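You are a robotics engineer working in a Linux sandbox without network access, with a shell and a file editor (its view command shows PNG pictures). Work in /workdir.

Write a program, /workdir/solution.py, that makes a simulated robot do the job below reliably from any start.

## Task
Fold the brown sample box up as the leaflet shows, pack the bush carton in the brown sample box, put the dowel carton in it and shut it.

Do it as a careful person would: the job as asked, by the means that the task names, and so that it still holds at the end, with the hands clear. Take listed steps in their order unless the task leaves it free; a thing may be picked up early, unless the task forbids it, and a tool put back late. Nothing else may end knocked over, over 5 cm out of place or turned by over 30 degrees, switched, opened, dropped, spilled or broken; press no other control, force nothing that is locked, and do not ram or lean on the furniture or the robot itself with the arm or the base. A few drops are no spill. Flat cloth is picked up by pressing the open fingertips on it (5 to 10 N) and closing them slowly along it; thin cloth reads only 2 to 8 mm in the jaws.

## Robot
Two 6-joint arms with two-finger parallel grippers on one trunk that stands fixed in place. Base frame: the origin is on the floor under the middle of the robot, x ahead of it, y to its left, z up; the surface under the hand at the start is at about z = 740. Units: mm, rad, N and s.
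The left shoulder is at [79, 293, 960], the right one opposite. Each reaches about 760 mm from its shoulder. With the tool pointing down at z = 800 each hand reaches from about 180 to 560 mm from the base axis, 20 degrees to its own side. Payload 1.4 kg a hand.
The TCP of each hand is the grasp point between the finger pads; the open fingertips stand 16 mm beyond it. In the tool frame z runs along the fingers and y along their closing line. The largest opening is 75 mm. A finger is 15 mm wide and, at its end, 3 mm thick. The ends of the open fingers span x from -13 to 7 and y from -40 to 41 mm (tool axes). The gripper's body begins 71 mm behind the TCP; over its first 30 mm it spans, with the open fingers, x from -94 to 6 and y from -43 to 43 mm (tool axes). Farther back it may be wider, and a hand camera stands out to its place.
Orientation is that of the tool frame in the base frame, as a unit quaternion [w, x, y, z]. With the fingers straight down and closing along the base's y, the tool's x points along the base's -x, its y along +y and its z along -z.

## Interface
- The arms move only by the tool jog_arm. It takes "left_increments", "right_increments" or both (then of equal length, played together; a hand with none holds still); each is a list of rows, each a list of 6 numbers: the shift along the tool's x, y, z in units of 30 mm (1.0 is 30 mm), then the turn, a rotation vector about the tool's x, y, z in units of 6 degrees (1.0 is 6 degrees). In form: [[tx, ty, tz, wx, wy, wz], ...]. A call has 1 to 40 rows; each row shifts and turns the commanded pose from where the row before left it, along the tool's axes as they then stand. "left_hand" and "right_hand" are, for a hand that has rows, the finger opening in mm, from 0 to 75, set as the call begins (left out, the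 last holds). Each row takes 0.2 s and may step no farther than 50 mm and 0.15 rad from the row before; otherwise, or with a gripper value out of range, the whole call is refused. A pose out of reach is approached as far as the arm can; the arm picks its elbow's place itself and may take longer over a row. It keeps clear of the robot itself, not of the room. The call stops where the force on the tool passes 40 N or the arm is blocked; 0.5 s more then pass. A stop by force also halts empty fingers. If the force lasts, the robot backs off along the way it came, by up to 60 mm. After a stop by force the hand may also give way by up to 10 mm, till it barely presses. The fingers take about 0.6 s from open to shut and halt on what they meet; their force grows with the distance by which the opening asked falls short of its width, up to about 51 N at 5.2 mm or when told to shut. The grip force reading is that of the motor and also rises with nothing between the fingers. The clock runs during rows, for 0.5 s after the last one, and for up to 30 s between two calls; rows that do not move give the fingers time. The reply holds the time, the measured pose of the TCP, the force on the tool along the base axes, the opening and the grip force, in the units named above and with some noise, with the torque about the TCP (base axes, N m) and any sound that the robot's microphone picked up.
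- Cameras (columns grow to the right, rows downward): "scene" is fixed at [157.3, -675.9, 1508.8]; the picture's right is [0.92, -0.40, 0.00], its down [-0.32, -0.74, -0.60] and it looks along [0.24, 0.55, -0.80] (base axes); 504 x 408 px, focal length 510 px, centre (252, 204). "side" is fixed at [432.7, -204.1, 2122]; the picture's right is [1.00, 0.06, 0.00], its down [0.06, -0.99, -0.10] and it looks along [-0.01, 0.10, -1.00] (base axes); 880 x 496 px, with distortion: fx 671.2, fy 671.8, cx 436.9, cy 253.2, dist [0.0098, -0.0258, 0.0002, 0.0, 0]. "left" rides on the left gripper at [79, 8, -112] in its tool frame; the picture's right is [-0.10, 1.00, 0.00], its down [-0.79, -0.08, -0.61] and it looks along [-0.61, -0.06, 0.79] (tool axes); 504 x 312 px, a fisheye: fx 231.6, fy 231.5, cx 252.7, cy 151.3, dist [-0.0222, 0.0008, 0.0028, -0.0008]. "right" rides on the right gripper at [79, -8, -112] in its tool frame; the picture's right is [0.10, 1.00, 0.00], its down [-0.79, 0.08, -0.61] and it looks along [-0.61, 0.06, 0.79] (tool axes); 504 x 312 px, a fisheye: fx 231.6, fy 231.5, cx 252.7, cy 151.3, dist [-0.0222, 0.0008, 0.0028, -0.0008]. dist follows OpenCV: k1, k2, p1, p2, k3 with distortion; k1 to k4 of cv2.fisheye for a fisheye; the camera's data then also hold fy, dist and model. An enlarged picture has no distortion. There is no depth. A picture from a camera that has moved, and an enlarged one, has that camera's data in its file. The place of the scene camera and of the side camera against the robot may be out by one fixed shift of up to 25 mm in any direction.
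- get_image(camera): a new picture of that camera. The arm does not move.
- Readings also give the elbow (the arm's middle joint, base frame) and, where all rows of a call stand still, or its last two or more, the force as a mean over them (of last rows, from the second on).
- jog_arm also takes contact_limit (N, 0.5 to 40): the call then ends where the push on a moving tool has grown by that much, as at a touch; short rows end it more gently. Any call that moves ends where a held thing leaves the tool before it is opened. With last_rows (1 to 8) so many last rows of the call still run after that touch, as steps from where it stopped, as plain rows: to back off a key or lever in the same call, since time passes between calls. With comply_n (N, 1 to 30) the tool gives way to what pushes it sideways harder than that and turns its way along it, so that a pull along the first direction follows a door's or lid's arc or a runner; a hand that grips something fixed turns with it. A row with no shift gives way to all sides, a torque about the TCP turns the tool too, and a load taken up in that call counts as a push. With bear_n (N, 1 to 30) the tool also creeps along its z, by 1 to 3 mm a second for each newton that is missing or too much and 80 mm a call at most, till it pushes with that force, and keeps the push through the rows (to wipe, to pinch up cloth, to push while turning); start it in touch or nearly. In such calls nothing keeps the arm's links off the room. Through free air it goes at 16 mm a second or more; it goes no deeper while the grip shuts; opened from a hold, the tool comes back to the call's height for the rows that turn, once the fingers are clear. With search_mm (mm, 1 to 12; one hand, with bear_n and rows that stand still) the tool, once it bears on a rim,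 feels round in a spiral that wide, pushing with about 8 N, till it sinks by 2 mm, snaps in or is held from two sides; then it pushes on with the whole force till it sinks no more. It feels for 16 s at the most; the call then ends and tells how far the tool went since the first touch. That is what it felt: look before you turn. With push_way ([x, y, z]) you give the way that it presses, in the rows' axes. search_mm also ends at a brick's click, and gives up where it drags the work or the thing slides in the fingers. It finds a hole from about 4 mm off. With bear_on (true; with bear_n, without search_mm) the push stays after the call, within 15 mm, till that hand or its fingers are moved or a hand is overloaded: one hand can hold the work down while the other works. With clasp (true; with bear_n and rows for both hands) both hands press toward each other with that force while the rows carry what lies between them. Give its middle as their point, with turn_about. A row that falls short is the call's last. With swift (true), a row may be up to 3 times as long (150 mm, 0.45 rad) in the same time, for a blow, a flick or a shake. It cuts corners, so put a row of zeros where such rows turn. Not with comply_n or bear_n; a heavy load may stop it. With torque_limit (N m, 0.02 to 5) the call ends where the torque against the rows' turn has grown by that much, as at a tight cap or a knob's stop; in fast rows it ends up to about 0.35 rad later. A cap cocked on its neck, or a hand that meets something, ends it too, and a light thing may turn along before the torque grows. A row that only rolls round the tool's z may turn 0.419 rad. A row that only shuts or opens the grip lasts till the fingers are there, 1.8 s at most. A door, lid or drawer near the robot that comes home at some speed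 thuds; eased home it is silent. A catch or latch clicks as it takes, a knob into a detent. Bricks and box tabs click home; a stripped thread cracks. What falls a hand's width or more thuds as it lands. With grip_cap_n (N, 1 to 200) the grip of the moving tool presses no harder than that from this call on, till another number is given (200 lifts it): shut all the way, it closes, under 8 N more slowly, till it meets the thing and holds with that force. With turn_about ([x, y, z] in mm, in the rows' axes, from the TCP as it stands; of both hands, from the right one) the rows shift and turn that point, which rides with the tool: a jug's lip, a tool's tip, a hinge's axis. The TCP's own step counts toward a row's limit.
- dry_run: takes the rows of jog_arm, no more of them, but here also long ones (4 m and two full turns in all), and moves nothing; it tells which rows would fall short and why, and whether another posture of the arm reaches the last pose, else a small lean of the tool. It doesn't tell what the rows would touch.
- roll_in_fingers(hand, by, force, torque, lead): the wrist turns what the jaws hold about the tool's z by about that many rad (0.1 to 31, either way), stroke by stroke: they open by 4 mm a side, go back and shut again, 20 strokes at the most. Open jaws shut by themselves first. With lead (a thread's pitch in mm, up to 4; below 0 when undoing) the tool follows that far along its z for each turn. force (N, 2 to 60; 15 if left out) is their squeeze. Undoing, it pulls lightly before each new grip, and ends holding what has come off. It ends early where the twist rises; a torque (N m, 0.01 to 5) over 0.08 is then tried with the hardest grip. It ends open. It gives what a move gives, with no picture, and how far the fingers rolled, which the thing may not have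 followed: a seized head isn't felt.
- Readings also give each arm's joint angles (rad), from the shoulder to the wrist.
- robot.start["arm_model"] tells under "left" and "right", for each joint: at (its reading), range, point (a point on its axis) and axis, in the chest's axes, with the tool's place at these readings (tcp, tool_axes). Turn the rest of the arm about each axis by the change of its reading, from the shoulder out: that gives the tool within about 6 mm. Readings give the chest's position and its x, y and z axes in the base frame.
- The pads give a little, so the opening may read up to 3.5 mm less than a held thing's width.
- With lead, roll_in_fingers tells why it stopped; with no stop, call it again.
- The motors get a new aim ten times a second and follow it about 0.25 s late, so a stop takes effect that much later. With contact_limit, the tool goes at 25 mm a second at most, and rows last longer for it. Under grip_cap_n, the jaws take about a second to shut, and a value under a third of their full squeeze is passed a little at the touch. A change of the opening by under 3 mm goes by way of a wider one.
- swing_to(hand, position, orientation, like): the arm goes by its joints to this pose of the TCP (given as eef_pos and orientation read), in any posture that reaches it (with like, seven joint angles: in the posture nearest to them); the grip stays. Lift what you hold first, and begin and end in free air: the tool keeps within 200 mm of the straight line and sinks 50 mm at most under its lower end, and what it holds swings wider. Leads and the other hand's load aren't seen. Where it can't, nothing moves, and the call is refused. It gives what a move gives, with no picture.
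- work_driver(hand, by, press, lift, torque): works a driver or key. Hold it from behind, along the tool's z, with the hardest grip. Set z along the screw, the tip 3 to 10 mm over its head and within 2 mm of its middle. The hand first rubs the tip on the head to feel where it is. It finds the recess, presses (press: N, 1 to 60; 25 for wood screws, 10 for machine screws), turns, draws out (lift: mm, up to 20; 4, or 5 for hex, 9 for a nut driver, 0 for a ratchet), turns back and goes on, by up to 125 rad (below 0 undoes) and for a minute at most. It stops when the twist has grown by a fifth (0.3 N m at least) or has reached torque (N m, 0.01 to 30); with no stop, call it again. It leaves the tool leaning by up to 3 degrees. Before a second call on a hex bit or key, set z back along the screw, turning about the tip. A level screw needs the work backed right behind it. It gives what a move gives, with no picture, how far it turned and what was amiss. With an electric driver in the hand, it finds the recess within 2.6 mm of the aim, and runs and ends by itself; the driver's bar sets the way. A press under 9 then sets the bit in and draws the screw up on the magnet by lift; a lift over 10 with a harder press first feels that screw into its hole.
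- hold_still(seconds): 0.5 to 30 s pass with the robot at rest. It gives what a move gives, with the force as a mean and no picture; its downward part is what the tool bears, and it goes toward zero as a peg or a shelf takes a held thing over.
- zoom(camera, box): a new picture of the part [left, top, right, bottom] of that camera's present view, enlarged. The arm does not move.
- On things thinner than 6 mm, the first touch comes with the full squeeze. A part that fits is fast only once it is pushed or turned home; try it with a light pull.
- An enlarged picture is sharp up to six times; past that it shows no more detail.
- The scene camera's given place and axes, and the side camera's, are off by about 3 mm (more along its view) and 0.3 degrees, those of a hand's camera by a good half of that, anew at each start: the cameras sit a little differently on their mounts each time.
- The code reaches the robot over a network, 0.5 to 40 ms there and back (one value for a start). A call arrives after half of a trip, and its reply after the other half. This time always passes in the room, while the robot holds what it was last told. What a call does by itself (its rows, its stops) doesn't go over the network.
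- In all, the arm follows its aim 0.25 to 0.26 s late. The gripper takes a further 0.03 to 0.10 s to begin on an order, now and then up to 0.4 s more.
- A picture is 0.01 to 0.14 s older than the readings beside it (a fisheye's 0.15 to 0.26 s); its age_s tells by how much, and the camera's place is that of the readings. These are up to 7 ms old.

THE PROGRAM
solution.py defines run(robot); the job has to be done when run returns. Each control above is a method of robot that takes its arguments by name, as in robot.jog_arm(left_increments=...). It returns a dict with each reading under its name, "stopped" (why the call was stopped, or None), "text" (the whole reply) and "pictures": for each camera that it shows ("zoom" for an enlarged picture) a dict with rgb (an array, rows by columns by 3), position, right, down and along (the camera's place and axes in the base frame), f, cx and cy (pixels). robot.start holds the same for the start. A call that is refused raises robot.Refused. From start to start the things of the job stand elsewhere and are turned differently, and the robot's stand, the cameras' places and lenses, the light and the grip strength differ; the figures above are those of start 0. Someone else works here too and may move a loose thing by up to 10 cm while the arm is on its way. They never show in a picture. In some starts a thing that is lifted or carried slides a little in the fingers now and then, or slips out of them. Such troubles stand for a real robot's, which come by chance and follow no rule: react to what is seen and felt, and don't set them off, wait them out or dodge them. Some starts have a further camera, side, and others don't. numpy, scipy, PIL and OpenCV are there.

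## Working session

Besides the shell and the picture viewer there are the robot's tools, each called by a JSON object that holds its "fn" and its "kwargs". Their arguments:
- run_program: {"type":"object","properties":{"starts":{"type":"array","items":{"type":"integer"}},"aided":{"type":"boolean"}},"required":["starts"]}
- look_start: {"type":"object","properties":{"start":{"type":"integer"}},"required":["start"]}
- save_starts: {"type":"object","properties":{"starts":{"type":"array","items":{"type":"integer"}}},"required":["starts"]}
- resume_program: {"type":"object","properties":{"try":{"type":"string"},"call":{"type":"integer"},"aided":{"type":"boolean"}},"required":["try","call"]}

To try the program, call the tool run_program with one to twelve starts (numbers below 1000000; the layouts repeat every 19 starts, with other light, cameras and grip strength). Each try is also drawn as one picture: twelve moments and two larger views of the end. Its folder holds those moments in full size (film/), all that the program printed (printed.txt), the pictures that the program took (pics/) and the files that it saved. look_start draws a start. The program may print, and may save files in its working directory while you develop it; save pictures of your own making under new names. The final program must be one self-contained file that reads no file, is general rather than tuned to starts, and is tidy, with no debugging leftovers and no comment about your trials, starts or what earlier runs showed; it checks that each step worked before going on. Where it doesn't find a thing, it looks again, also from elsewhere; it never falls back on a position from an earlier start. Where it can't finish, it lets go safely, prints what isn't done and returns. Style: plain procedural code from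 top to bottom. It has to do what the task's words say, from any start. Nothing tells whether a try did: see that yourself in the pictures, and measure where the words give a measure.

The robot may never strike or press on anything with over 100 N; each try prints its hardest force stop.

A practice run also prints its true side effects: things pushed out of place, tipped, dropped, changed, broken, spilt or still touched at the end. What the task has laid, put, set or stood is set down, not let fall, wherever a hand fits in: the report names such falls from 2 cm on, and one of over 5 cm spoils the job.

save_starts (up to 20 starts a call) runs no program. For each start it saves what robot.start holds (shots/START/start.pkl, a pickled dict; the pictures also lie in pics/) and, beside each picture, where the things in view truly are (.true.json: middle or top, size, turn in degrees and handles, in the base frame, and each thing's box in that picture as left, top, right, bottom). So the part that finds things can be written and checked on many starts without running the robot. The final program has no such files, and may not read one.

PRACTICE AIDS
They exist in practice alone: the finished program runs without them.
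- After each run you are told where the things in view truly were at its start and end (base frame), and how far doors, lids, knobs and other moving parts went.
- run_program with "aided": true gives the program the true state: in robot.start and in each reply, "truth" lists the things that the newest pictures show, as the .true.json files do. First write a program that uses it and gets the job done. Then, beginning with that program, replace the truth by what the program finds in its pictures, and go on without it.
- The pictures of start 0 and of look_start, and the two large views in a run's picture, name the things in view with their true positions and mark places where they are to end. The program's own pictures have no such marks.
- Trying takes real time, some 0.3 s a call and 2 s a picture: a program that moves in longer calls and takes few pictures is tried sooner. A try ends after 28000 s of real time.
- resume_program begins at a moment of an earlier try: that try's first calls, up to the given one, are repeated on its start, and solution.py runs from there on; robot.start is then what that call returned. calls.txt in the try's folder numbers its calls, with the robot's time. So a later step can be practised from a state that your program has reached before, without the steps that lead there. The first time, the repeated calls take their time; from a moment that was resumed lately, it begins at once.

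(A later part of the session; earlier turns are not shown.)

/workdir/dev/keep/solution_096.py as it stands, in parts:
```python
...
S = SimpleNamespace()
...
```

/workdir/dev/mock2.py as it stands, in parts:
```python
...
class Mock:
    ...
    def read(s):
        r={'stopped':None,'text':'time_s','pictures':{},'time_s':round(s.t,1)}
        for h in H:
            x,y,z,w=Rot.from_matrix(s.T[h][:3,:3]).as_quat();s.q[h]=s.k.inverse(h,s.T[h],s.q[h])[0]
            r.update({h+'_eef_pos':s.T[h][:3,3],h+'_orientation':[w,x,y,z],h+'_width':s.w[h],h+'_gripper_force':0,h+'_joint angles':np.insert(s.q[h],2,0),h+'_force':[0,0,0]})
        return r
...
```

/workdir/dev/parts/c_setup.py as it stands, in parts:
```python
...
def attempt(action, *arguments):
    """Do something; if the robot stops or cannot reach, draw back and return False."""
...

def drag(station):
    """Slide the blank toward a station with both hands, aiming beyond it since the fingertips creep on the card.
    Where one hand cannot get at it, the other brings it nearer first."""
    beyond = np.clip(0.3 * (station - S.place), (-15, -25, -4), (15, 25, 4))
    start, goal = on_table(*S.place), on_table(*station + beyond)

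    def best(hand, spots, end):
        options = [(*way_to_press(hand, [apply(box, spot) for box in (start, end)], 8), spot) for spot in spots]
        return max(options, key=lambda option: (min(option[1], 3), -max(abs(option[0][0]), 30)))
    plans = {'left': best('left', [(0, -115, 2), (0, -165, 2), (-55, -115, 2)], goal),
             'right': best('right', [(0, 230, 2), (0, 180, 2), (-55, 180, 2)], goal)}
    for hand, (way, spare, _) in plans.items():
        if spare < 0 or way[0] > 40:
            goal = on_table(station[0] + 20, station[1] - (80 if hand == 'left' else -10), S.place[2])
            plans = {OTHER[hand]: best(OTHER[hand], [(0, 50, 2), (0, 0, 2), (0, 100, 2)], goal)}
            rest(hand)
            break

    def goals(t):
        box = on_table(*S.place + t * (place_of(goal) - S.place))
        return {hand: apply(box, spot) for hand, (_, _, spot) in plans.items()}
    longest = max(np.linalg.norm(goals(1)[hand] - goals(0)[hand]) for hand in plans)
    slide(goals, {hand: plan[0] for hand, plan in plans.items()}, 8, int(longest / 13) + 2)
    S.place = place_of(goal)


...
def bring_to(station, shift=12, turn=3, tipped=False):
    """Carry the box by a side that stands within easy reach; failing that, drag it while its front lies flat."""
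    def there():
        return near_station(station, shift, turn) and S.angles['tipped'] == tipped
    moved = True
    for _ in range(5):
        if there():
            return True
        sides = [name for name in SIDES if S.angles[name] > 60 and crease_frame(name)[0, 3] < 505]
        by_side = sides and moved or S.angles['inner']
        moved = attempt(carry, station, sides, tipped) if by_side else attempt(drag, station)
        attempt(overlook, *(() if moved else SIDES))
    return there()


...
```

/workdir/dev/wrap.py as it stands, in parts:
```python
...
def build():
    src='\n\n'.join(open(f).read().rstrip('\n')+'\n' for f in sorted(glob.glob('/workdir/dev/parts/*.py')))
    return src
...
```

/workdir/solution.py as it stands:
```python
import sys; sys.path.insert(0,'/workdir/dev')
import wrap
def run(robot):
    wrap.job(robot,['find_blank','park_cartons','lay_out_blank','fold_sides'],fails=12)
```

{"fn": "run_program", "kwargs": {"starts": [131,123,112], "aided": true}}

```text
start 131: the program ran to its end; ended at 400 s after 268 calls; force stops 0; side effects: none; picture: runs/098_start131/film.png
truly, at the start (base frame, mm): brown sample box middle [346.0, -152.0, 741.0], turned -156.0 degrees; bush carton middle [570.0, 213.0, 748.0], turned -19.0 degrees; brown sample box inside top [346.0, -153.0, 743.0], turned -156.0 degrees; dowel carton middle [610.0, 92.0, 748.0], turned -178.0 degrees; brown sample box back wall middle [388.0, -247.0, 741.0], turned to -0.0 degrees (shut 90.0, open 0.0); brown sample box right back ear middle [279.0, -294.0, 741.0], turned to 0.0 degrees (shut 90.0, open 0.0); brown sample box right side middle [237.0, -200.0, 741.0], turned to -0.0 degrees (shut 90.0, open 0.0); brown sample box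 lid middle [428.0, -337.0, 741.0], turned to 0.0 degrees (shut 90.0, open 0.0); brown sample box left back ear middle [496.0, -197.0, 741.0], turned to 0.0 degrees (shut 90.0, open 0.0); brown sample box right lid wing middle [331.0, -384.0, 741.0], turned to 0.0 degrees (shut 90.0, open 0.0); brown sample box front wall middle [303.0, -56.0, 741.0], turned to -0.0 degrees (shut 90.0, open 0.0); brown sample box left side middle [455.0, -103.0, 741.0], turned to -0.0 degrees (shut 90.0, open 0.0); brown sample box right front ear middle [195.0, -106.0, 741.0], turned to -0.0 degrees (shut 90.0, open 0.0); brown sample box wall top middle [291.0, -28.0, 741.0], turned to -0.0 degrees (shut 90.0, open 0.0); brown sample box left lid wing middle [528.0, -297.0, 741.0], turned to 0.0 degrees (shut 90.0, open 0.0); brown sample box left front ear middle [413.0, -9.0, 741.0], turned to -0.0 degrees (shut 90.0, open 0.0)
truly, at the end (base frame, mm): brown sample box middle [424.0, -33.0, 741.0], turned 174.0 degrees; bush carton middle [325.0, 245.0, 748.0], turned 0.0 degrees; brown sample box inside top [424.0, -35.0, 743.0], turned 174.0 degrees; dowel carton middle [436.0, 248.0, 748.0], turned -179.0 degrees; brown sample box right side middle [328.0, -23.0, 769.0], turned to 80.2 degrees (shut 90.0, open 0.0); brown sample box right back ear middle [317.0, -125.0, 769.0], turned to -1.1 degrees (shut 90.0, open 0.0); brown sample box back wall middle [413.0, -137.0, 741.0], turned to 0.0 degrees (shut 90.0, open 0.0); brown sample box right front ear middle [338.0, 79.0, 769.0], turned to -1.1 degrees (shut 90.0, open 0.0); brown sample box front wall middle [435.0, 70.0, 742.0], turned to 0.2 degrees (shut 90.0, open 0.0); brown sample box left side middle [520.0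, -44.0, 769.0], turned to 79.1 degrees (shut 90.0, open 0.0); brown sample box right lid wing middle [294.0, -227.0, 742.0], turned to 0.2 degrees (shut 90.0, open 0.0); brown sample box left back ear middle [509.0, -146.0, 768.0], turned to -0.9 degrees (shut 90.0, open 0.0); brown sample box lid middle [402.0, -236.0, 741.0], turned to 0.0 degrees (shut 90.0, open 0.0); brown sample box wall top middle [438.0, 101.0, 742.0], turned to 0.0 degrees (shut 90.0, open 0.0); brown sample box left front ear middle [531.0, 58.0, 768.0], turned to -0.9 degrees (shut 90.0, open 0.0); brown sample box inner wall middle [441.0, 131.0, 742.0], turned to -0.0 degrees (shut 90.0, open 0.0)
truly, parts that move: brown sample box back wall turns from 90 (shut) to 0 (open) degrees: -0 at the start, -0 to 1.1 on the way, 0 at the end; brown sample box right back ear turns from 90 (shut) to 0 (open) degrees: 0 at the start, -2.5 to 1.3 on the way, -1.1 at the end; brown sample box right side turns from 90 (shut) to 0 (open) degrees: -0 at the start, -0 to 136.1 on the way, 80.2 at the end; brown sample box lid turns from 90 (shut) to 0 (open) degrees: 0 at the start, -0.3 to 0.1 on the way, 0 at the end; brown sample box left back ear turns from 90 (shut) to 0 (open) degrees: 0 at the start, -4.2 to 0.1 on the way, -0.9 at the end; brown sample box right lid wing turns from 90 (shut) to 0 (open) degrees: 0 at the start, 0 to 0.2 on the way, 0.2 at the end; brown sample box front wall turns from 90 (shut) to 0 (open) degrees: -0 at the start, -0.1 to 0.5 on the way, 0.2 at the end; brown sample box left side turns from 90 (shut) to 0 (open) degrees: -0 at the start, -0 to 136.7 on the way, 79.1 at the end
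== find_blank True call 12 t9 [ 346 -152  204]
== park_cartons True call 41 t54 [ 346 -152  204]
== lay_out_blank True call 80 t110 [336 -49 182]
== fold_sides True call 268 t400 [424 -33 174]
wall 289 near side:80 far side:79 near front ear:-1 far front ear:-1 near back ear:-1 far back ear:-1 front:0 top:0 inner:-0 back:0 lid:0 near wing:0

start 123: the program ran to its end; ended at 330 s after 222 calls; force stops 0; side effects: none; picture: runs/098_start123/film.png
truly, at the start (base frame, mm): brown sample box middle [319.0, -74.0, 741.0], turned 158.0 degrees; bush carton middle [435.0, 225.0, 748.0], turned -29.0 degrees; brown sample box inside top [318.0, -76.0, 743.0], turned 158.0 degrees; dowel carton middle [587.0, 306.0, 748.0], turned -99.0 degrees; brown sample box right side middle [209.0, -30.0, 741.0], turned to -0.0 degrees (shut 90.0, open 0.0); brown sample box back wall middle [280.0, -171.0, 741.0], turned to -0.0 degrees (shut 90.0, open 0.0); brown sample box right back ear middle [170.0, -125.0, 741.0], turned to 0.0 degrees (shut 90.0, open 0.0); brown sample box front wall middle [358.0, 22.0, 741.0], turned to -0.0 degrees (shut 90.0, open 0.0); brown sample box right front ear middle [247.0, 65.0, 741.0], turned to -0.0 degrees (shut 90.0, open 0.0); brown sample box left side middle [429.0, -119.0, 741.0], turned to -0.0 degrees (shut 90.0, open 0.0); brown sample box lid middle [242.0, -263.0, 741.0], turned to -0.0 degrees (shut 90.0, open 0.0); brown sample box wall top middle [370.0, 51.0, 741.0], turned to -0.0 degrees (shut 90.0, open 0.0); brown sample box left back ear middle [391.0, -214.0, 741.0], turned to 0.0 degrees (shut 90.0, open 0.0); brown sample box right lid wing middle [141.0, -225.0, 741.0], turned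 to 0.0 degrees (shut 90.0, open 0.0); brown sample box inner wall middle [381.0, 79.0, 741.0], turned to -0.0 degrees (shut 90.0, open 0.0); brown sample box left front ear middle [468.0, -24.0, 741.0], turned to -0.0 degrees (shut 90.0, open 0.0)
truly, at the end (base frame, mm): brown sample box middle [399.0, -23.0, 741.0], turned 175.0 degrees; bush carton middle [321.0, 249.0, 748.0], turned 1.0 degrees; brown sample box inside top [399.0, -25.0, 743.0], turned 175.0 degrees; dowel carton middle [488.0, 305.0, 748.0], turned -99.0 degrees; brown sample box right side middle [304.0, -15.0, 769.0], turned to 82.1 degrees (shut 90.0, open 0.0); brown sample box right back ear middle [295.0, -117.0, 769.0], turned to -0.4 degrees (shut 90.0, open 0.0); brown sample box back wall middle [390.0, -127.0, 741.0], turned to 0.0 degrees (shut 90.0, open 0.0); brown sample box right front ear middle [313.0, 87.0, 769.0], turned to -0.5 degrees (shut 90.0, open 0.0); brown sample box left side middle [494.0, -31.0, 769.0], turned to 82.3 degrees (shut 90.0, open 0.0); brown sample box front wall middle [408.0, 81.0, 742.0], turned to 0.2 degrees (shut 90.0, open 0.0); brown sample box left back ear middle [486.0, -133.0, 769.0], turned to -0.9 degrees (shut 90.0, open 0.0); brown sample box right lid wing middle [274.0, -220.0, 742.0], turned to 0.3 degrees (shut 90.0, open 0.0); brown sample box lid middle [382.0, -225.0, 741.0], turned to -0.0 degrees (shut 90.0, open 0.0); brown sample box wall top middle [411.0, 112.0, 742.0], turned to 0.3 degrees (shut 90.0, open 0.0); brown sample box left front ear middle [503.0, 71.0, 769.0], turned to -0.9 degrees (shut 90.0, open 0.0); brown sample box inner wall middle [413.0, 142.0, 742.0], turned to -0.1 degrees (shut 90.0, open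 0.0)
truly, parts that move: brown sample box right side turns from 90 (shut) to 0 (open) degrees: -0 at the start, -0 to 138.7 on the way, 82.1 at the end; brown sample box back wall turns from 90 (shut) to 0 (open) degrees: -0 at the start, -0.1 to 1.5 on the way, 0 at the end; brown sample box right back ear turns from 90 (shut) to 0 (open) degrees: 0 at the start, -6 to 1.3 on the way, -0.4 at the end; brown sample box front wall turns from 90 (shut) to 0 (open) degrees: -0 at the start, -0.2 to 0.6 on the way, 0.2 at the end; brown sample box right front ear turns from 90 (shut) to 0 (open) degrees: -0 at the start, -5.8 to 0.2 on the way, -0.5 at the end; brown sample box left side turns from 90 (shut) to 0 (open) degrees: -0 at the start, -0 to 141.5 on the way, 82.3 at the end; brown sample box lid turns from 90 (shut) to 0 (open) degrees: -0 at the start, -0.3 to 0.3 on the way, -0 at the end; brown sample box wall top turns from 90 (shut) to 0 (open) degrees: -0 at the start, -0 to 0.9 on the way, 0.3 at the end
== find_blank True call 12 t9 [319 -74 158]
== park_cartons True call 31 t38 [319 -74 158]
== lay_out_blank True call 79 t107 [340 -40 176]
== fold_sides True call 222 t330 [399 -23 175]
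wall 240 near side:82 far side:82 near front ear:-0 far front ear:-1 near back ear:-0 far back ear:-1 front:0 top:0 inner:-0 back:0 lid:-0 near wing:0

start 112: the program ran to its end; ended at 384 s after 247 calls; force stops 0; side effects: none; picture: runs/098_start112/film.png
truly, at the start (base frame, mm): brown sample box middle [346.0, -152.0, 741.0], turned -156.0 degrees; bush carton middle [570.0, 213.0, 748.0], turned -19.0 degrees; brown sample box inside top [346.0, -153.0, 743.0], turned -156.0 degrees; dowel carton middle [610.0, 92.0, 748.0], turned -178.0 degrees; brown sample box back wall middle [388.0, -247.0, 741.0], turned to -0.0 degrees (shut 90.0, open 0.0); brown sample box right back ear middle [279.0, -294.0, 741.0], turned to 0.0 degrees (shut 90.0, open 0.0); brown sample box right side middle [237.0, -200.0, 741.0], turned to -0.0 degrees (shut 90.0, open 0.0); brown sample box lid middle [428.0, -337.0, 741.0], turned to 0.0 degrees (shut 90.0, open 0.0); brown sample box left back ear middle [496.0, -197.0, 741.0], turned to 0.0 degrees (shut 90.0, open 0.0); brown sample box left side middle [455.0, -103.0, 741.0], turned to -0.0 degrees (shut 90.0, open 0.0); brown sample box front wall middle [303.0, -56.0, 741.0], turned to -0.0 degrees (shut 90.0, open 0.0); brown sample box right lid wing middle [331.0, -384.0, 741.0], turned to 0.0 degrees (shut 90.0, open 0.0); brown sample box right front ear middle [195.0, -106.0, 741.0], turned to -0.0 degrees (shut 90.0, open 0.0); brown sample box wall top middle [291.0, -28.0, 741.0], turned to -0.0 degrees (shut 90.0, open 0.0); brown sample box left lid wing middle [528.0, -297.0, 741.0], turned to 0.0 degrees (shut 90.0, open 0.0); brown sample box left front ear middle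 [413.0, -9.0, 741.0], turned to -0.0 degrees (shut 90.0, open 0.0)
truly, at the end (base frame, mm): brown sample box middle [413.0, -35.0, 741.0], turned 173.0 degrees; bush carton middle [324.0, 246.0, 748.0], turned 0.0 degrees; brown sample box inside top [413.0, -37.0, 743.0], turned 173.0 degrees; dowel carton middle [434.0, 244.0, 748.0], turned -179.0 degrees; brown sample box right side middle [319.0, -23.0, 769.0], turned to 82.7 degrees (shut 90.0, open 0.0); brown sample box right back ear middle [306.0, -125.0, 769.0], turned to -0.4 degrees (shut 90.0, open 0.0); brown sample box back wall middle [401.0, -138.0, 741.0], turned to 0.0 degrees (shut 90.0, open 0.0); brown sample box right front ear middle [331.0, 78.0, 769.0], turned to -0.5 degrees (shut 90.0, open 0.0); brown sample box left side middle [508.0, -47.0, 769.0], turned to 82.1 degrees (shut 90.0, open 0.0); brown sample box left back ear middle [496.0, -148.0, 769.0], turned to -0.9 degrees (shut 90.0, open 0.0); brown sample box front wall middle [426.0, 69.0, 742.0], turned to 0.1 degrees (shut 90.0, open 0.0); brown sample box right lid wing middle [281.0, -227.0, 742.0], turned to 0.3 degrees (shut 90.0, open 0.0); brown sample box lid middle [389.0, -237.0, 741.0], turned to -0.0 degrees (shut 90.0, open 0.0); brown sample box wall top middle [430.0, 99.0, 742.0], turned to 0.3 degrees (shut 90.0, open 0.0); brown sample box left front ear middle [521.0, 55.0, 769.0], turned to -0.9 degrees (shut 90.0, open 0.0); brown sample box inner wall middle [434.0, 129.0, 742.0], turned to 0.1 degrees (shut 90.0, open 0.0)
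truly, parts that move: brown sample box back wall turns from 90 (shut) to 0 (open) degrees: -0 at the start, -0.1 to 1 on the way, 0 at the end; brown sample box right back ear turns from 90 (shut) to 0 (open) degrees: 0 at the start, -6.7 to 1.2 on the way, -0.4 at the end; brown sample box right side turns from 90 (shut) to 0 (open) degrees: -0 at the start, -0 to 139.3 on the way, 82.7 at the end; brown sample box lid turns from 90 (shut) to 0 (open) degrees: 0 at the start, -0.4 to 0.1 on the way, -0 at the end; brown sample box left back ear turns from 90 (shut) to 0 (open) degrees: 0 at the start, -11.4 to 0.1 on the way, -0.9 at the end; brown sample box left side turns from 90 (shut) to 0 (open) degrees: -0 at the start, -0 to 141.6 on the way, 82.1 at the end; brown sample box front wall turns from 90 (shut) to 0 (open) degrees: -0 at the start, -0 to 0.6 on the way, 0.1 at the end; brown sample box right lid wing turns from 90 (shut) to 0 (open) degrees: 0 at the start, 0 to 0.4 on the way, 0.3 at the end
== find_blank True call 15 t12 [ 346 -152  204]
== park_cartons True call 44 t55 [ 346 -152  204]
== lay_out_blank True call 74 t95 [331 -49 183]
== fold_sides True call 247 t384 [413 -35 173]
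wall 275 near side:83 far side:82 near front ear:-0 far front ear:-1 near back ear:-0 far back ear:-1 front:0 top:0 inner:0 back:0 lid:-0 near wing:0
```

```bash
cd /workdir; cp dev/keep/solution_096.py solution.py; head -9 runs/098_start123/notes.txt; echo; sed -n 4,40p runs/098_start131/notes.txt | grep -v choose | cut -c1-90; cat /tmp/dr.py | head -30
```

```text
15 t14 carton bush l True [439 229 -29] [4.2 3.7 0.5]
25 t28 carton dowel l True [584 311  81] [-3.2  5.4  0.1]
34 t42 look r  [317 -71 157]  d[-2.4  3.6 -0.6]   
43 t60 look r  [335 -45 171]  d[-3.2  2.2 -0.6]   
52 t75 look r  [337 -38 175]  d[-3.3  3.  -0.6]   
61 t90 look r  [338 -39 176]  d[-2.5  1.4 -0.5]   
82 t116 look r  [337 -39 177]  d[-2.7  1.7  0.4] fside 2/0  
99 t138 look r  [338 -41 177]  d[-0.8  0.4 -0. ] fside 9/8  
116 t162 look r  [340 -39 177]  d[-0.3  3.2  0.3] fside 25/27  

44 t58 look r  [ 345 -147  204]  d[-0.4  5.  -0.6]   
53 t77 look r  [326 -51 185]  d[-2.8  7.8 -0.2]   
62 t93 look r  [333 -41 182]  d[-3.2  7.9 -0.4]   
83 t119 look r  [334 -41 183]  d[-1.4  7.4  0.4] fside 3/0  
97 t139 look r  [327 -45 183]  d[0.2 6.9 0.3] fside 7/5  
115 t164 look r  [329 -42 183]  d[0.3 9.9 0.5] fside 23/24  
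135 t192 look r  [333 -43 184]  d[0.6 9.4 0.5] fside 33/34  
145 t215 look r  [330 -43 183]  d[-0.5  4.2 -0.1] fside 81/80  
161 t240 look r  [317 -43 183]  d[-1.1  5.6  0. ] fside 82/81  
171 t255 look r  [384 -23 175]  d[-4.7  6.3  0.1]   
174 t258 look r  [384 -24 176]  d[-5.1  5.5  0.3] nside 5/0  
189 t277 look r  [391 -21 175]  d[-4.5  4.9  0. ] nside 13/13  
204 t296 look r  [390 -21 175]  d[-4.4  5.   0.2] nside 24/25  
220 t320 look r  [388 -21 175]  d[-4.7  5.1  0.1] nside 33/33  
230 t344 look r  [388 -17 175]  d[-4.3  8.7 -0. ] nside 78/78  
249 t372 look r  [401 -21 175]  d[-5.3  7.8  0.1] nside 80/80  
268 t400 look r  [421 -27 174]  d[-3.2  5.9 -0.3] nside 81/80  
import sys;sys.path.insert(0,'/workdir/dev');import wrap,numpy as np,copy
np.set_printoptions(suppress=True,linewidth=200,precision=0)
m=wrap.load();S=m.S
d=wrap.data(sys.argv[1])
for e in d['log']:
    if int(sys.argv[2])<=e['n']<=int(sys.argv[3]) and 'slide' in e['stack']:
        r=e['r'];h=d['hist'][e['n']];vars(S).update(h);S.reply=r;p,an,c,t=wrap.truth(r.get('truth'),S.side)
        print(e['n'],p,*[f"| {k[0]} tip {m.apply(m.where(k),m.TIP)} goal {m.apply(S.goal[k][0],m.TIP)} w {S.goal[k][1][:3]} F {np.array(m.reading(k,'force'))}" for k in m.HANDS])
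print({k:np.round(v[:9],3).tolist() for k,v in S.error.items()})
```

```bash
cd /workdir; python3 /tmp/dr.py 098_start123 43 61 | cut -c1-230
```

```text
44 [338. -47. 172.] | l tip [351.  70. 798.] goal [352.  69. 797.] w [0. 0. 0.] F [-3.  3.  0.] | r tip [ 300. -272.  797.] goal [ 300. -272.  797.] w [0. 0. 0.] F [ 3.  1. -0.]
45 [338. -47. 172.] | l tip [352.  70. 747.] goal [352.  69. 742.] w [ 0.  0. -8.] F [-1.  1. 12.] | r tip [ 298. -270.  742.] goal [ 300. -272.  742.] w [ 0.  0. -8.] F [1. 0. 8.]
46 [341. -42. 175.] | l tip [344.  77. 747.] goal [330.  83. 742.] w [-3.  2. -8.] F [ 5. -3.  8.] | r tip [ 338. -261.  742.] goal [ 346. -262.  742.] w [ 3.  1. -8.] F [-6. -1.  7.]
47 [341. -42. 175.] | l tip [344.  77. 747.] goal [330.  83. 742.] w [-3.  1. -8.] F [ 3. -1.  9.] | r tip [ 339. -261.  742.] goal [ 346. -262.  742.] w [ 3.  1. -8.] F [-5.  0.  8.]
48 [341. -42. 175.] | l tip [344.  77. 747.] goal [330.  83. 742.] w [-3.  1. -8.] F [ 4. -1.  9.] | r tip [ 339. -261.  742.] goal [ 346. -262.  742.] w [ 3.  1. -8.] F [-3. -0.  7.]
49 [340. -41. 175.] | l tip [330.  85. 809.] goal [330.  83. 812.] w [0. 0. 0.] F [ 0. -0. -2.] | r tip [ 345. -262.  810.] goal [ 346. -262.  812.] w [0. 0. 0.] F [-1.  0. -1.]
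53 [340. -41. 175.] | l tip [346.  78. 798.] goal [347.  76. 797.] w [0. 0. 0.] F [ 4. -1.  0.] | r tip [ 317. -268.  798.] goal [ 316. -267.  797.] w [0. 0. 0.] F [ 0. -0.  0.]
54 [340. -41. 175.] | l tip [347.  79. 747.] goal [347.  76. 742.] w [ 0.  0. -8.] F [-4.  2. 12.] | r tip [ 318. -268.  742.] goal [ 316. -267.  742.] w [ 0.  0. -8.] F [2. 1. 6.]
55 [341. -41. 176.] | l tip [342.  79. 747.] goal [331.  81. 742.] w [-3.  1. -8.] F [ 6. -2. 10.] | r tip [ 338. -265.  741.] goal [ 341. -264.  742.] w [ 3.  0. -8.] F [-8.  0.  7.]
56 [341. -41. 176.] | l tip [342.  79. 747.] goal [331.  81. 742.] w [-3.  1. -8.] F [ 4. -1. 11.] | r tip [ 338. -265.  742.] goal [ 341. -264.  742.] w [ 3.  0. -8.] F [-4. -0.  6.]
57 [341. -41. 176.] | l tip [342.  79. 747.] goal [331.  81. 742.] w [-3.  1. -8.] F [ 5.  0. 10.] | r tip [ 338. -265.  741.] goal [ 341. -264.  742.] w [ 3.  0. -8.] F [-3. -0.  8.]
58 [340. -40. 176.] | l tip [332.  84. 809.] goal [331.  81. 812.] w [0. 0. 0.] F [-0.  1. -2.] | r tip [ 340. -265.  810.] goal [ 341. -264.  812.] w [0. 0. 0.] F [-0. -1. -1.]
{'left': [0.001, 0.002, -0.008, -0.04, -0.001, -0.028, -11.357, 2.553, 2.802], 'right': [0.0, -0.0, -0.008, 0.013, 0.012, -0.056, -0.037, 3.706, -1.309]}
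```

```bash
cd /workdir/dev; python3 - <<'E'
p='parts/c_setup.py';s=open(p).read()
old='''def drag(station):
'''
assert old in s;s=s.replace(old,'def drag(station, lead):\n')
old='beyond = np.clip(0.3 * (station - S.place)'
assert old in s;s=s.replace(old,'beyond = lead * np.clip(0.3 * (station - S.place)')
old='''    for _ in range(5):
        if there():'''
assert old in s;s=s.replace(old,'''    for lead in (1, 1, 2, 3, 3, 3):
        if there():''')
old='else attempt(drag, station)'
assert old in s;s=s.replace(old,'else attempt(drag, station, lead)')
open(p,'w').write(s)
E
python3 -c "import wrap;open('/workdir/solution.py','w').write(wrap.build())"; cd ..; python3 -m py_compile solution.py; awk 'length>120' solution.py; diff dev/keep/solution_096.py solution.py; cp solution.py dev/keep/solution_099.py; cp -r dev/parts dev/keep/parts_099
```

```text
419,420c419,422
<     """About how many mm there are to spare on these waypoints: to joint limits, robot, table and other hand."""
<     arm, q, spare = S.arm[hand], S.joints[hand], []
---
>     """About how many mm there are to spare on these waypoints: to joint limits, robot, table and other hand.
>     A joint whose zero is off meets its stop before its reading gets to the limit."""
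>     arm, q, zeros, spare = S.arm[hand], S.joints[hand], S.error[hand][:6], []
>     low, high = arm.low - np.minimum(zeros, 0), arm.high - np.maximum(zeros, 0)
429c431
<         spare += [200 * min(*(np.minimum(q, sent) - arm.low), *(arm.high - np.maximum(q, sent))) - 10,
---
>         spare += [200 * min(*(np.minimum(q, sent) - low), *(high - np.maximum(q, sent))) - 10,
840c842,843
<     """The lean and twist with which the fingertips can press on all of these points, and the margin."""
---
>     """The lean and twist with which the fingertips can press on all of these points, and the margin.
>     Fingers that lean toward the shoulder dig in when they are pushed away from it."""
844c847,848
<     return choose(hand, path, ways or product((15, 0, 30, -15, 40, 50, 60), (0, 75, -75)), alone=True)
---
>     leans = (0, -15, 15, 30) if span(hand, points[-1]) > span(hand, points[0]) + 10 else (15, 0, 30, -15)
>     return choose(hand, path, ways or product((*leans, 40, 50, 60), (0, 75, -75)), alone=True)
983c987
< def drag(station):
---
> def drag(station, lead):
986c990
<     beyond = np.clip(0.3 * (station - S.place), (-15, -25, -4), (15, 25, 4))
---
>     beyond = lead * np.clip(0.3 * (station - S.place), (-15, -25, -4), (15, 25, 4))
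1110c1114
<     for _ in range(5):
---
>     for lead in (1, 1, 2, 3, 3, 3):
1115c1119
<         moved = attempt(carry, station, sides, tipped) if by_side else attempt(drag, station)
---
>         moved = attempt(carry, station, sides, tipped) if by_side else attempt(drag, station, lead)
1305,1306c1309,1313
<     return (raise_panel('far side', FAR_SIDE_STATION, 82, 55, 77) and bring_to(NEAR_SIDE_STATION)
<             and raise_panel('near side', NEAR_SIDE_STATION, 82, 45, 77))
---
>     """The far side is raised anew if it has given way while the box was carried by it."""
>     def far_side():
>         return raise_panel('far side', FAR_SIDE_STATION, 82, 55, 77)
>     return (far_side() and bring_to(NEAR_SIDE_STATION) and raise_panel('near side', NEAR_SIDE_STATION, 82, 45, 77)
>             and (S.angles['far side'] > 72 or (bring_to(FAR_SIDE_STATION) and far_side())))
```

{"fn": "run_program", "kwargs": {"starts": [142,169,143,148,128,130,132,133,134,135,136,137]}}

```text
start 142: the program ran to its end; ended at 1232 s after 682 calls; force stops 0; side effects: none; picture: runs/099_start142/film.png
truly, at the start (base frame, mm): brown sample box middle [319.0, -74.0, 741.0], turned 158.0 degrees; bush carton middle [435.0, 225.0, 748.0], turned -29.0 degrees; brown sample box inside top [318.0, -76.0, 743.0], turned 158.0 degrees; dowel carton middle [587.0, 306.0, 748.0], turned -99.0 degrees; brown sample box right side middle [209.0, -30.0, 741.0], turned to -0.0 degrees (shut 90.0, open 0.0); brown sample box back wall middle [280.0, -171.0, 741.0], turned to -0.0 degrees (shut 90.0, open 0.0); brown sample box right back ear middle [170.0, -125.0, 741.0], turned to 0.0 degrees (shut 90.0, open 0.0); brown sample box front wall middle [358.0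, 22.0, 741.0], turned to -0.0 degrees (shut 90.0, open 0.0); brown sample box right front ear middle [247.0, 65.0, 741.0], turned to -0.0 degrees (shut 90.0, open 0.0); brown sample box wall top middle [370.0, 51.0, 741.0], turned to -0.0 degrees (shut 90.0, open 0.0); brown sample box left side middle [429.0, -119.0, 741.0], turned to -0.0 degrees (shut 90.0, open 0.0); brown sample box inner wall middle [381.0, 79.0, 741.0], turned to -0.0 degrees (shut 90.0, open 0.0); brown sample box left back ear middle [391.0, -214.0, 741.0], turned to 0.0 degrees (shut 90.0, open 0.0); brown sample box lid middle [242.0, -263.0, 741.0], turned to -0.0 degrees (shut 90.0, open 0.0); brown sample box right lid wing middle [141.0, -225.0, 741.0], turned to 0.0 degrees (shut 90.0, open 0.0); brown sample box left front ear middle [468.0, -24.0, 741.0], turned to -0.0 degrees (shut 90.0, open 0.0)
truly, at the end (base frame, mm): brown sample box middle [375.0, -16.0, 741.0], turned 177.0 degrees; bush carton middle [409.0, -15.0, 751.0], turned -93.0 degrees; brown sample box inside top [375.0, -18.0, 743.0], turned 177.0 degrees; dowel carton middle [341.0, -11.0, 751.0], turned 86.0 degrees; brown sample box right front ear middle [317.0, 60.0, 769.0], turned to 89.6 degrees (shut 90.0, open 0.0); brown sample box wall top middle [379.0, 57.0, 797.0], turned to 79.7 degrees (shut 90.0, open 0.0); brown sample box front wall middle [379.0, 60.0, 769.0], turned to 89.6 degrees (shut 90.0, open 0.0); brown sample box inner wall middle [379.0, 53.0, 771.0], turned to 99.4 degrees (shut 90.0, open 0.0); brown sample box lid flap middle [379.0, 50.0, 767.0], turned to 87.4 degrees (shut 90.0, open 0.0); brown sample box left front ear middle [441.0, 54.0, 769.0], turned to 89.6 degrees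 (shut 90.0, open 0.0); brown sample box right back ear middle [309.0, -87.0, 769.0], turned to 89.6 degrees (shut 90.0, open 0.0); brown sample box back wall middle [371.0, -93.0, 769.0], turned to 89.9 degrees (shut 90.0, open 0.0); brown sample box right side middle [284.0, -12.0, 769.0], turned to 89.5 degrees (shut 90.0, open 0.0); brown sample box right lid wing middle [288.0, -15.0, 772.0], turned to 89.7 degrees (shut 90.0, open 0.0); brown sample box lid middle [375.0, -21.0, 793.0], turned to 92.7 degrees (shut 90.0, open 0.0); brown sample box left back ear middle [434.0, -93.0, 769.0], turned to 89.6 degrees (shut 90.0, open 0.0)
truly, parts that move: brown sample box right side turns from 90 (shut) to 0 (open) degrees: -0 at the start, -0 to 141.3 on the way, 89.5 at the end; brown sample box back wall turns from 90 (shut) to 0 (open) degrees: -0 at the start, -1.4 to 90.5 on the way, 89.9 at the end; brown sample box right back ear turns from 90 (shut) to 0 (open) degrees: 0 at the start, -10.7 to 150.3 on the way, 89.6 at the end; brown sample box front wall turns from 90 (shut) to 0 (open) degrees: -0 at the start, -1 to 90.7 on the way, 89.6 at the end; brown sample box right front ear turns from 90 (shut) to 0 (open) degrees: -0 at the start, -10.5 to 136.7 on the way, 89.6 at the end; brown sample box wall top turns from 90 (shut) to 0 (open) degrees: -0 at the start, -0.8 to 82.3 on the way, 79.7 at the end; brown sample box left side turns from 90 (shut) to 0 (open) degrees: -0 at the start, -0 to 142.4 on the way, 89.5 at the end; brown sample box inner wall turns from 90 (shut) to 0 (open) degrees: -0 at the start, -0.1 to 123.1 on the way, 99.4 at the end
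The box is folded, packed and shut.

start 169: the program ran to its end; ended at 1384 s after 779 calls; force stops 0; side effects: none; picture: runs/099_start169/film.png
truly, at the start (base frame, mm): brown sample box middle [346.0, -152.0, 741.0], turned -156.0 degrees; bush carton middle [570.0, 213.0, 748.0], turned -19.0 degrees; brown sample box inside top [346.0, -153.0, 743.0], turned -156.0 degrees; dowel carton middle [610.0, 92.0, 748.0], turned -178.0 degrees; brown sample box right side middle [237.0, -200.0, 741.0], turned to -0.0 degrees (shut 90.0, open 0.0); brown sample box front wall middle [303.0, -56.0, 741.0], turned to -0.0 degrees (shut 90.0, open 0.0); brown sample box right front ear middle [195.0, -106.0, 741.0], turned to -0.0 degrees (shut 90.0, open 0.0); brown sample box back wall middle [388.0, -247.0, 741.0], turned to -0.0 degrees (shut 90.0, open 0.0); brown sample box wall top middle [291.0, -28.0, 741.0], turned to -0.0 degrees (shut 90.0, open 0.0); brown sample box right back ear middle [279.0, -294.0, 741.0], turned to 0.0 degrees (shut 90.0, open 0.0); brown sample box left side middle [455.0, -103.0, 741.0], turned to -0.0 degrees (shut 90.0, open 0.0); brown sample box inner wall middle [279.0, 0.0, 741.0], turned to -0.0 degrees (shut 90.0, open 0.0); brown sample box left front ear middle [413.0, -9.0, 741.0], turned to -0.0 degrees (shut 90.0, open 0.0); brown sample box left back ear middle [496.0, -197.0, 741.0], turned to 0.0 degrees (shut 90.0, open 0.0); brown sample box lid middle [428.0, -337.0, 741.0], turned to 0.0 degrees (shut 90.0, open 0.0); brown sample box right lid wing middle [331.0, -384.0, 741.0], turned to 0.0 degrees (shut 90.0, open 0.0)
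truly, at the end (base frame, mm): brown sample box middle [374.0, -18.0, 741.0], turned 177.0 degrees; bush carton middle [408.0, -18.0, 751.0], turned -93.0 degrees; brown sample box inside top [374.0, -20.0, 743.0], turned 177.0 degrees; dowel carton middle [339.0, -16.0, 751.0], turned 87.0 degrees; brown sample box right front ear middle [316.0, 58.0, 769.0], turned to 89.6 degrees (shut 90.0, open 0.0); brown sample box wall top middle [378.0, 55.0, 797.0], turned to 79.7 degrees (shut 90.0, open 0.0); brown sample box front wall middle [378.0, 58.0, 769.0], turned to 89.6 degrees (shut 90.0, open 0.0); brown sample box inner wall middle [378.0, 51.0, 771.0], turned to 99.4 degrees (shut 90.0, open 0.0); brown sample box lid flap middle [378.0, 48.0, 767.0], turned to 87.5 degrees (shut 90.0, open 0.0); brown sample box left front ear middle [440.0, 52.0, 769.0], turned to 89.6 degrees (shut 90.0, open 0.0); brown sample box right back ear middle [308.0, -89.0, 769.0], turned to 89.6 degrees (shut 90.0, open 0.0); brown sample box right side middle [283.0, -14.0, 769.0], turned to 89.5 degrees (shut 90.0, open 0.0); brown sample box back wall middle [370.0, -95.0, 769.0], turned to 89.9 degrees (shut 90.0, open 0.0); brown sample box right lid wing middle [288.0, -17.0, 772.0], turned to 91.4 degrees (shut 90.0, open 0.0); brown sample box lid middle [374.0, -24.0, 793.0], turned to 92.7 degrees (shut 90.0, open 0.0); brown sample box left back ear middle [433.0, -95.0, 769.0], turned to 89.7 degrees (shut 90.0, open 0.0)
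truly, parts that move: brown sample box right side turns from 90 (shut) to 0 (open) degrees: -0 at the start, -0 to 139.9 on the way, 89.5 at the end; brown sample box front wall turns from 90 (shut) to 0 (open) degrees: -0 at the start, -0.2 to 90.7 on the way, 89.6 at the end; brown sample box right front ear turns from 90 (shut) to 0 (open) degrees: -0 at the start, -7.7 to 136.3 on the way, 89.6 at the end; brown sample box back wall turns from 90 (shut) to 0 (open) degrees: -0 at the start, -1.4 to 90.5 on the way, 89.9 at the end; brown sample box wall top turns from 90 (shut) to 0 (open) degrees: -0 at the start, -0.7 to 81.6 on the way, 79.7 at the end; brown sample box right back ear turns from 90 (shut) to 0 (open) degrees: 0 at the start, -7.8 to 151.4 on the way, 89.6 at the end; brown sample box left side turns from 90 (shut) to 0 (open) degrees: -0 at the start, -0 to 141.4 on the way, 89.6 at the end; brown sample box inner wall turns from 90 (shut) to 0 (open) degrees: -0 at the start, -0 to 124.7 on the way, 99.4 at the end
The box is folded, packed and shut.

start 143: the program ran to its end; ended at 1330 s after 745 calls; force stops 0; side effects: none; picture: runs/099_start143/film.png
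truly, at the start (base frame, mm): brown sample box middle [472.0, -41.0, 741.0], turned -177.0 degrees; bush carton middle [472.0, 280.0, 748.0], turned -159.0 degrees; brown sample box inside top [472.0, -42.0, 743.0], turned -177.0 degrees; dowel carton middle [574.0, 402.0, 748.0], turned -167.0 degrees; brown sample box lid flap middle [487.0, -338.0, 741.0], turned to 0.0 degrees (shut 90.0, open 0.0); brown sample box right lid wing middle [374.0, -252.0, 741.0], turned to 0.0 degrees (shut 90.0, open 0.0); brown sample box lid middle [482.0, -244.0, 741.0], turned to 0.0 degrees (shut 90.0, open 0.0); brown sample box right back ear middle [358.0, -149.0, 741.0], turned to 0.0 degrees (shut 90.0, open 0.0); brown sample box left lid wing middle [590.0, -242.0, 741.0], turned to 0.0 degrees (shut 90.0, open 0.0); brown sample box back wall middle [477.0, -145.0, 741.0], turned to -0.0 degrees (shut 90.0, open 0.0); brown sample box left back ear middle [596.0, -137.0, 741.0], turned to 0.0 degrees (shut 90.0, open 0.0)
truly, at the end (base frame, mm): brown sample box middle [378.0, -17.0, 741.0], turned 177.0 degrees; bush carton middle [410.0, -18.0, 751.0], turned 86.0 degrees; brown sample box inside top [378.0, -18.0, 743.0], turned 177.0 degrees; dowel carton middle [341.0, -9.0, 751.0], turned 87.0 degrees; brown sample box right front ear middle [320.0, 60.0, 769.0], turned to 89.6 degrees (shut 90.0, open 0.0); brown sample box wall top middle [382.0, 57.0, 797.0], turned to 77.4 degrees (shut 90.0, open 0.0); brown sample box front wall middle [382.0, 60.0, 769.0], turned to 89.6 degrees (shut 90.0, open 0.0); brown sample box inner wall middle [382.0, 53.0, 771.0], turned to 101.6 degrees (shut 90.0, open 0.0); brown sample box lid flap middle [382.0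, 49.0, 767.0], turned to 86.4 degrees (shut 90.0, open 0.0); brown sample box left front ear middle [444.0, 53.0, 769.0], turned to 89.6 degrees (shut 90.0, open 0.0); brown sample box right back ear middle [312.0, -87.0, 769.0], turned to 89.5 degrees (shut 90.0, open 0.0); brown sample box back wall middle [374.0, -94.0, 769.0], turned to 88.9 degrees (shut 90.0, open 0.0); brown sample box right side middle [286.0, -12.0, 769.0], turned to 89.6 degrees (shut 90.0, open 0.0); brown sample box right lid wing middle [291.0, -16.0, 772.0], turned to 90.1 degrees (shut 90.0, open 0.0); brown sample box lid middle [378.0, -23.0, 793.0], turned to 93.6 degrees (shut 90.0, open 0.0); brown sample box left back ear middle [436.0, -93.0, 769.0], turned to 89.7 degrees (shut 90.0, open 0.0)
truly, parts that move: brown sample box lid flap turns from 90 (shut) to 0 (open) degrees: 0 at the start, 0 to 113.2 on the way, 86.4 at the end; brown sample box right lid wing turns from 90 (shut) to 0 (open) degrees: 0 at the start, 0 to 151.7 on the way, 90.1 at the end; brown sample box lid turns from 90 (shut) to 0 (open) degrees: 0 at the start, -0.7 to 93.6 on the way, 93.6 at the end; brown sample box right back ear turns from 90 (shut) to 0 (open) degrees: 0 at the start, -7.4 to 150.2 on the way, 89.5 at the end; brown sample box left lid wing turns from 90 (shut) to 0 (open) degrees: 0 at the start, 0 to 153.5 on the way, 90.7 at the end; brown sample box back wall turns from 90 (shut) to 0 (open) degrees: -0 at the start, -1.4 to 90.5 on the way, 88.9 at the end; brown sample box left back ear turns from 90 (shut) to 0 (open) degrees: 0 at the start, -11.3 to 152 on the way, 89.7 at the end; brown sample box right front ear turns from 90 (shut) to 0 (open) degrees: -0 at the start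, -7.2 to 137.8 on the way, 89.6 at the end
lift: stopped in row 4 (right hand): the arm was blocked (hand on something outside); the commanded pose is now the measured one
The box is folded, packed and shut.

start 148: the program ran to its end; ended at 1292 s after 718 calls; force stops 0; side effects: none; picture: runs/099_start148/film.png
truly, at the start (base frame, mm): brown sample box middle [425.0, -182.0, 741.0], turned -12.0 degrees; bush carton middle [401.0, 164.0, 748.0], turned 53.0 degrees; brown sample box inside top [425.0, -181.0, 743.0], turned -12.0 degrees; dowel carton middle [608.0, 138.0, 748.0], turned -26.0 degrees; brown sample box left front ear middle [287.0, -258.0, 741.0], turned to -0.0 degrees (shut 90.0, open 0.0); brown sample box left side middle [308.0, -158.0, 741.0], turned to -0.0 degrees (shut 90.0, open 0.0); brown sample box front wall middle [403.0, -284.0, 741.0], turned to -0.0 degrees (shut 90.0, open 0.0); brown sample box wall top middle [397.0, -314.0, 741.0], turned to -0.0 degrees (shut 90.0, open 0.0); brown sample box inner wall middle [391.0, -344.0, 741.0], turned to -0.0 degrees (shut 90.0, open 0.0); brown sample box left back ear middle [330.0, -57.0, 741.0], turned to 0.0 degrees (shut 90.0, open 0.0); brown sample box back wall middle [446.0, -80.0, 741.0], turned to -0.0 degrees (shut 90.0, open 0.0); brown sample box right front ear middle [520.0, -307.0, 741.0], turned to -0.0 degrees (shut 90.0, open 0.0); brown sample box right side middle [541.0, -207.0, 741.0], turned to -0.0 degrees (shut 90.0, open 0.0); brown sample box right back ear middle [562.0, -107.0, 741.0], turned to 0.0 degrees (shut 90.0, open 0.0); brown sample box left lid wing middle [362.0, 42.0, 741.0], turned to 0.0 degrees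 (shut 90.0, open 0.0); brown sample box lid middle [467.0, 17.0, 741.0], turned to 0.0 degrees (shut 90.0, open 0.0)
truly, at the end (base frame, mm): brown sample box middle [379.0, 7.0, 741.0], turned 3.0 degrees; bush carton middle [415.0, 0.0, 751.0], turned 93.0 degrees; brown sample box inside top [378.0, 9.0, 743.0], turned 3.0 degrees; dowel carton middle [345.0, -4.0, 751.0], turned -86.0 degrees; brown sample box left front ear middle [320.0, -69.0, 769.0], turned to 89.6 degrees (shut 90.0, open 0.0); brown sample box wall top middle [382.0, -66.0, 797.0], turned to 80.2 degrees (shut 90.0, open 0.0); brown sample box front wall middle [383.0, -69.0, 769.0], turned to 89.6 degrees (shut 90.0, open 0.0); brown sample box inner wall middle [382.0, -62.0, 771.0], turned to 98.9 degrees (shut 90.0, open 0.0); brown sample box lid flap middle [382.0, -58.0, 767.0], turned to 86.7 degrees (shut 90.0, open 0.0); brown sample box right front ear middle [445.0, -63.0, 769.0], turned to 89.6 degrees (shut 90.0, open 0.0); brown sample box left side middle [287.0, 3.0, 769.0], turned to 89.6 degrees (shut 90.0, open 0.0); brown sample box left lid wing middle [292.0, 6.0, 772.0], turned to 90.4 degrees (shut 90.0, open 0.0); brown sample box left back ear middle [312.0, 77.0, 769.0], turned to 89.6 degrees (shut 90.0, open 0.0); brown sample box back wall middle [374.0, 84.0, 769.0], turned to 89.3 degrees (shut 90.0, open 0.0); brown sample box lid middle [378.0, 13.0, 793.0], turned to 93.4 degrees (shut 90.0, open 0.0); brown sample box right back ear middle [437.0, 84.0, 769.0], turned to 89.7 degrees (shut 90.0, open 0.0)
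truly, parts that move: brown sample box left front ear turns from 90 (shut) to 0 (open) degrees: -0 at the start, -9.3 to 137.8 on the way, 89.6 at the end; brown sample box left side turns from 90 (shut) to 0 (open) degrees: -0 at the start, -0 to 140.7 on the way, 89.6 at the end; brown sample box front wall turns from 90 (shut) to 0 (open) degrees: -0 at the start, -1 to 90.7 on the way, 89.6 at the end; brown sample box wall top turns from 90 (shut) to 0 (open) degrees: -0 at the start, -0.6 to 81.1 on the way, 80.2 at the end; brown sample box inner wall turns from 90 (shut) to 0 (open) degrees: -0 at the start, -0.1 to 122.9 on the way, 98.9 at the end; brown sample box left back ear turns from 90 (shut) to 0 (open) degrees: 0 at the start, -9.5 to 153.1 on the way, 89.6 at the end; brown sample box back wall turns from 90 (shut) to 0 (open) degrees: -0 at the start, -1.8 to 90.5 on the way, 89.3 at the end; brown sample box right front ear turns from 90 (shut) to 0 (open) degrees: -0 at the start, -13.7 to 137.5 on the way, 89.6 at the end
The box is folded, packed and shut.

start 128: the program ran to its end; ended at 1402 s after 777 calls; force stops 0; side effects: none; picture: runs/099_start128/film.png
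truly, at the start (base frame, mm): brown sample box middle [411.0, -92.0, 741.0], turned -162.0 degrees; bush carton middle [638.0, 313.0, 748.0], turned -8.0 degrees; brown sample box inside top [412.0, -94.0, 743.0], turned -162.0 degrees; dowel carton middle [485.0, 258.0, 748.0], turned 49.0 degrees; brown sample box right lid wing middle [374.0, -322.0, 741.0], turned to 0.0 degrees (shut 90.0, open 0.0); brown sample box right back ear middle [330.0, -227.0, 741.0], turned to 0.0 degrees (shut 90.0, open 0.0); brown sample box lid flap middle [505.0, -375.0, 741.0], turned to 0.0 degrees (shut 90.0, open 0.0); brown sample box lid middle [475.0, -285.0, 741.0], turned to 0.0 degrees (shut 90.0, open 0.0); brown sample box back wall middle [444.0, -191.0, 741.0], turned to -0.0 degrees (shut 90.0, open 0.0); brown sample box right side middle [298.0, -130.0, 741.0], turned to -0.0 degrees (shut 90.0, open 0.0); brown sample box left lid wing middle [579.0, -254.0, 741.0], turned to 0.0 degrees (shut 90.0, open 0.0)
truly, at the end (base frame, mm): brown sample box middle [375.0, -18.0, 741.0], turned 178.0 degrees; bush carton middle [409.0, -15.0, 751.0], turned -93.0 degrees; brown sample box inside top [375.0, -19.0, 743.0], turned 178.0 degrees; dowel carton middle [340.0, -15.0, 751.0], turned -93.0 degrees; brown sample box right front ear middle [316.0, 58.0, 769.0], turned to 89.6 degrees (shut 90.0, open 0.0); brown sample box wall top middle [378.0, 56.0, 797.0], turned to 78.2 degrees (shut 90.0, open 0.0); brown sample box front wall middle [378.0, 59.0, 769.0], turned to 89.6 degrees (shut 90.0, open 0.0); brown sample box inner wall middle [378.0, 52.0, 771.0], turned to 100.9 degrees (shut 90.0, open 0.0); brown sample box lid flap middle [378.0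, 48.0, 767.0], turned to 87.1 degrees (shut 90.0, open 0.0); brown sample box left front ear middle [440.0, 53.0, 769.0], turned to 89.6 degrees (shut 90.0, open 0.0); brown sample box right back ear middle [310.0, -88.0, 769.0], turned to 89.6 degrees (shut 90.0, open 0.0); brown sample box back wall middle [372.0, -94.0, 769.0], turned to 89.6 degrees (shut 90.0, open 0.0); brown sample box right side middle [283.0, -14.0, 769.0], turned to 89.6 degrees (shut 90.0, open 0.0); brown sample box right lid wing middle [288.0, -17.0, 772.0], turned to 89.6 degrees (shut 90.0, open 0.0); brown sample box lid middle [375.0, -23.0, 793.0], turned to 93.0 degrees (shut 90.0, open 0.0); brown sample box left back ear middle [434.0, -93.0, 769.0], turned to 90.7 degrees (shut 90.0, open 0.0)
truly, parts that move: brown sample box right lid wing turns from 90 (shut) to 0 (open) degrees: 0 at the start, 0 to 150.7 on the way, 89.6 at the end; brown sample box right back ear turns from 90 (shut) to 0 (open) degrees: 0 at the start, -4.8 to 151.7 on the way, 89.6 at the end; brown sample box lid flap turns from 90 (shut) to 0 (open) degrees: 0 at the start, 0 to 114.4 on the way, 87.1 at the end; brown sample box lid turns from 90 (shut) to 0 (open) degrees: 0 at the start, -3.2 to 93 on the way, 93 at the end; brown sample box back wall turns from 90 (shut) to 0 (open) degrees: -0 at the start, -1.5 to 90.5 on the way, 89.6 at the end; brown sample box right side turns from 90 (shut) to 0 (open) degrees: -0 at the start, -0 to 137.8 on the way, 89.6 at the end; brown sample box left lid wing turns from 90 (shut) to 0 (open) degrees: 0 at the start, 0 to 148.6 on the way, 88.1 at the end; brown sample box inner wall turns from 90 (shut) to 0 (open) degrees: -0 at the start, -0 to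 124 on the way, 100.9 at the end
The box is folded, packed and shut.

start 130: the program ran to its end; ended at 1255 s after 713 calls; force stops 0; side effects: none; picture: runs/099_start130/film.png
truly, at the start (base frame, mm): brown sample box middle [335.0, -211.0, 741.0], turned 158.0 degrees; bush carton middle [443.0, 118.0, 748.0], turned -102.0 degrees; brown sample box inside top [335.0, -212.0, 743.0], turned 158.0 degrees; dowel carton middle [605.0, 48.0, 748.0], turned 36.0 degrees; brown sample box front wall middle [375.0, -114.0, 741.0], turned to -0.0 degrees (shut 90.0, open 0.0); brown sample box wall top middle [387.0, -86.0, 741.0], turned to -0.0 degrees (shut 90.0, open 0.0); brown sample box left side middle [445.0, -256.0, 741.0], turned to -0.0 degrees (shut 90.0, open 0.0); brown sample box left front ear middle [484.0, -162.0, 741.0], turned to -0.0 degrees (shut 90.0, open 0.0); brown sample box inner wall middle [398.0, -58.0, 741.0], turned to -0.0 degrees (shut 90.0, open 0.0); brown sample box back wall middle [295.0, -307.0, 741.0], turned to -0.0 degrees (shut 90.0, open 0.0); brown sample box right side middle [225.0, -165.0, 741.0], turned to -0.0 degrees (shut 90.0, open 0.0); brown sample box right front ear middle [264.0, -71.0, 741.0], turned to -0.0 degrees (shut 90.0, open 0.0); brown sample box left back ear middle [406.0, -351.0, 741.0], turned to 0.0 degrees (shut 90.0, open 0.0); brown sample box right back ear middle [186.0, -260.0, 741.0], turned to 0.0 degrees (shut 90.0, open 0.0); brown sample box lid middle [257.0, -399.0, 741.0], turned to 0.0 degrees (shut 90.0, open 0.0); box leaflet middle [664.0, -295.0, 873.0], turned -94.0 degrees
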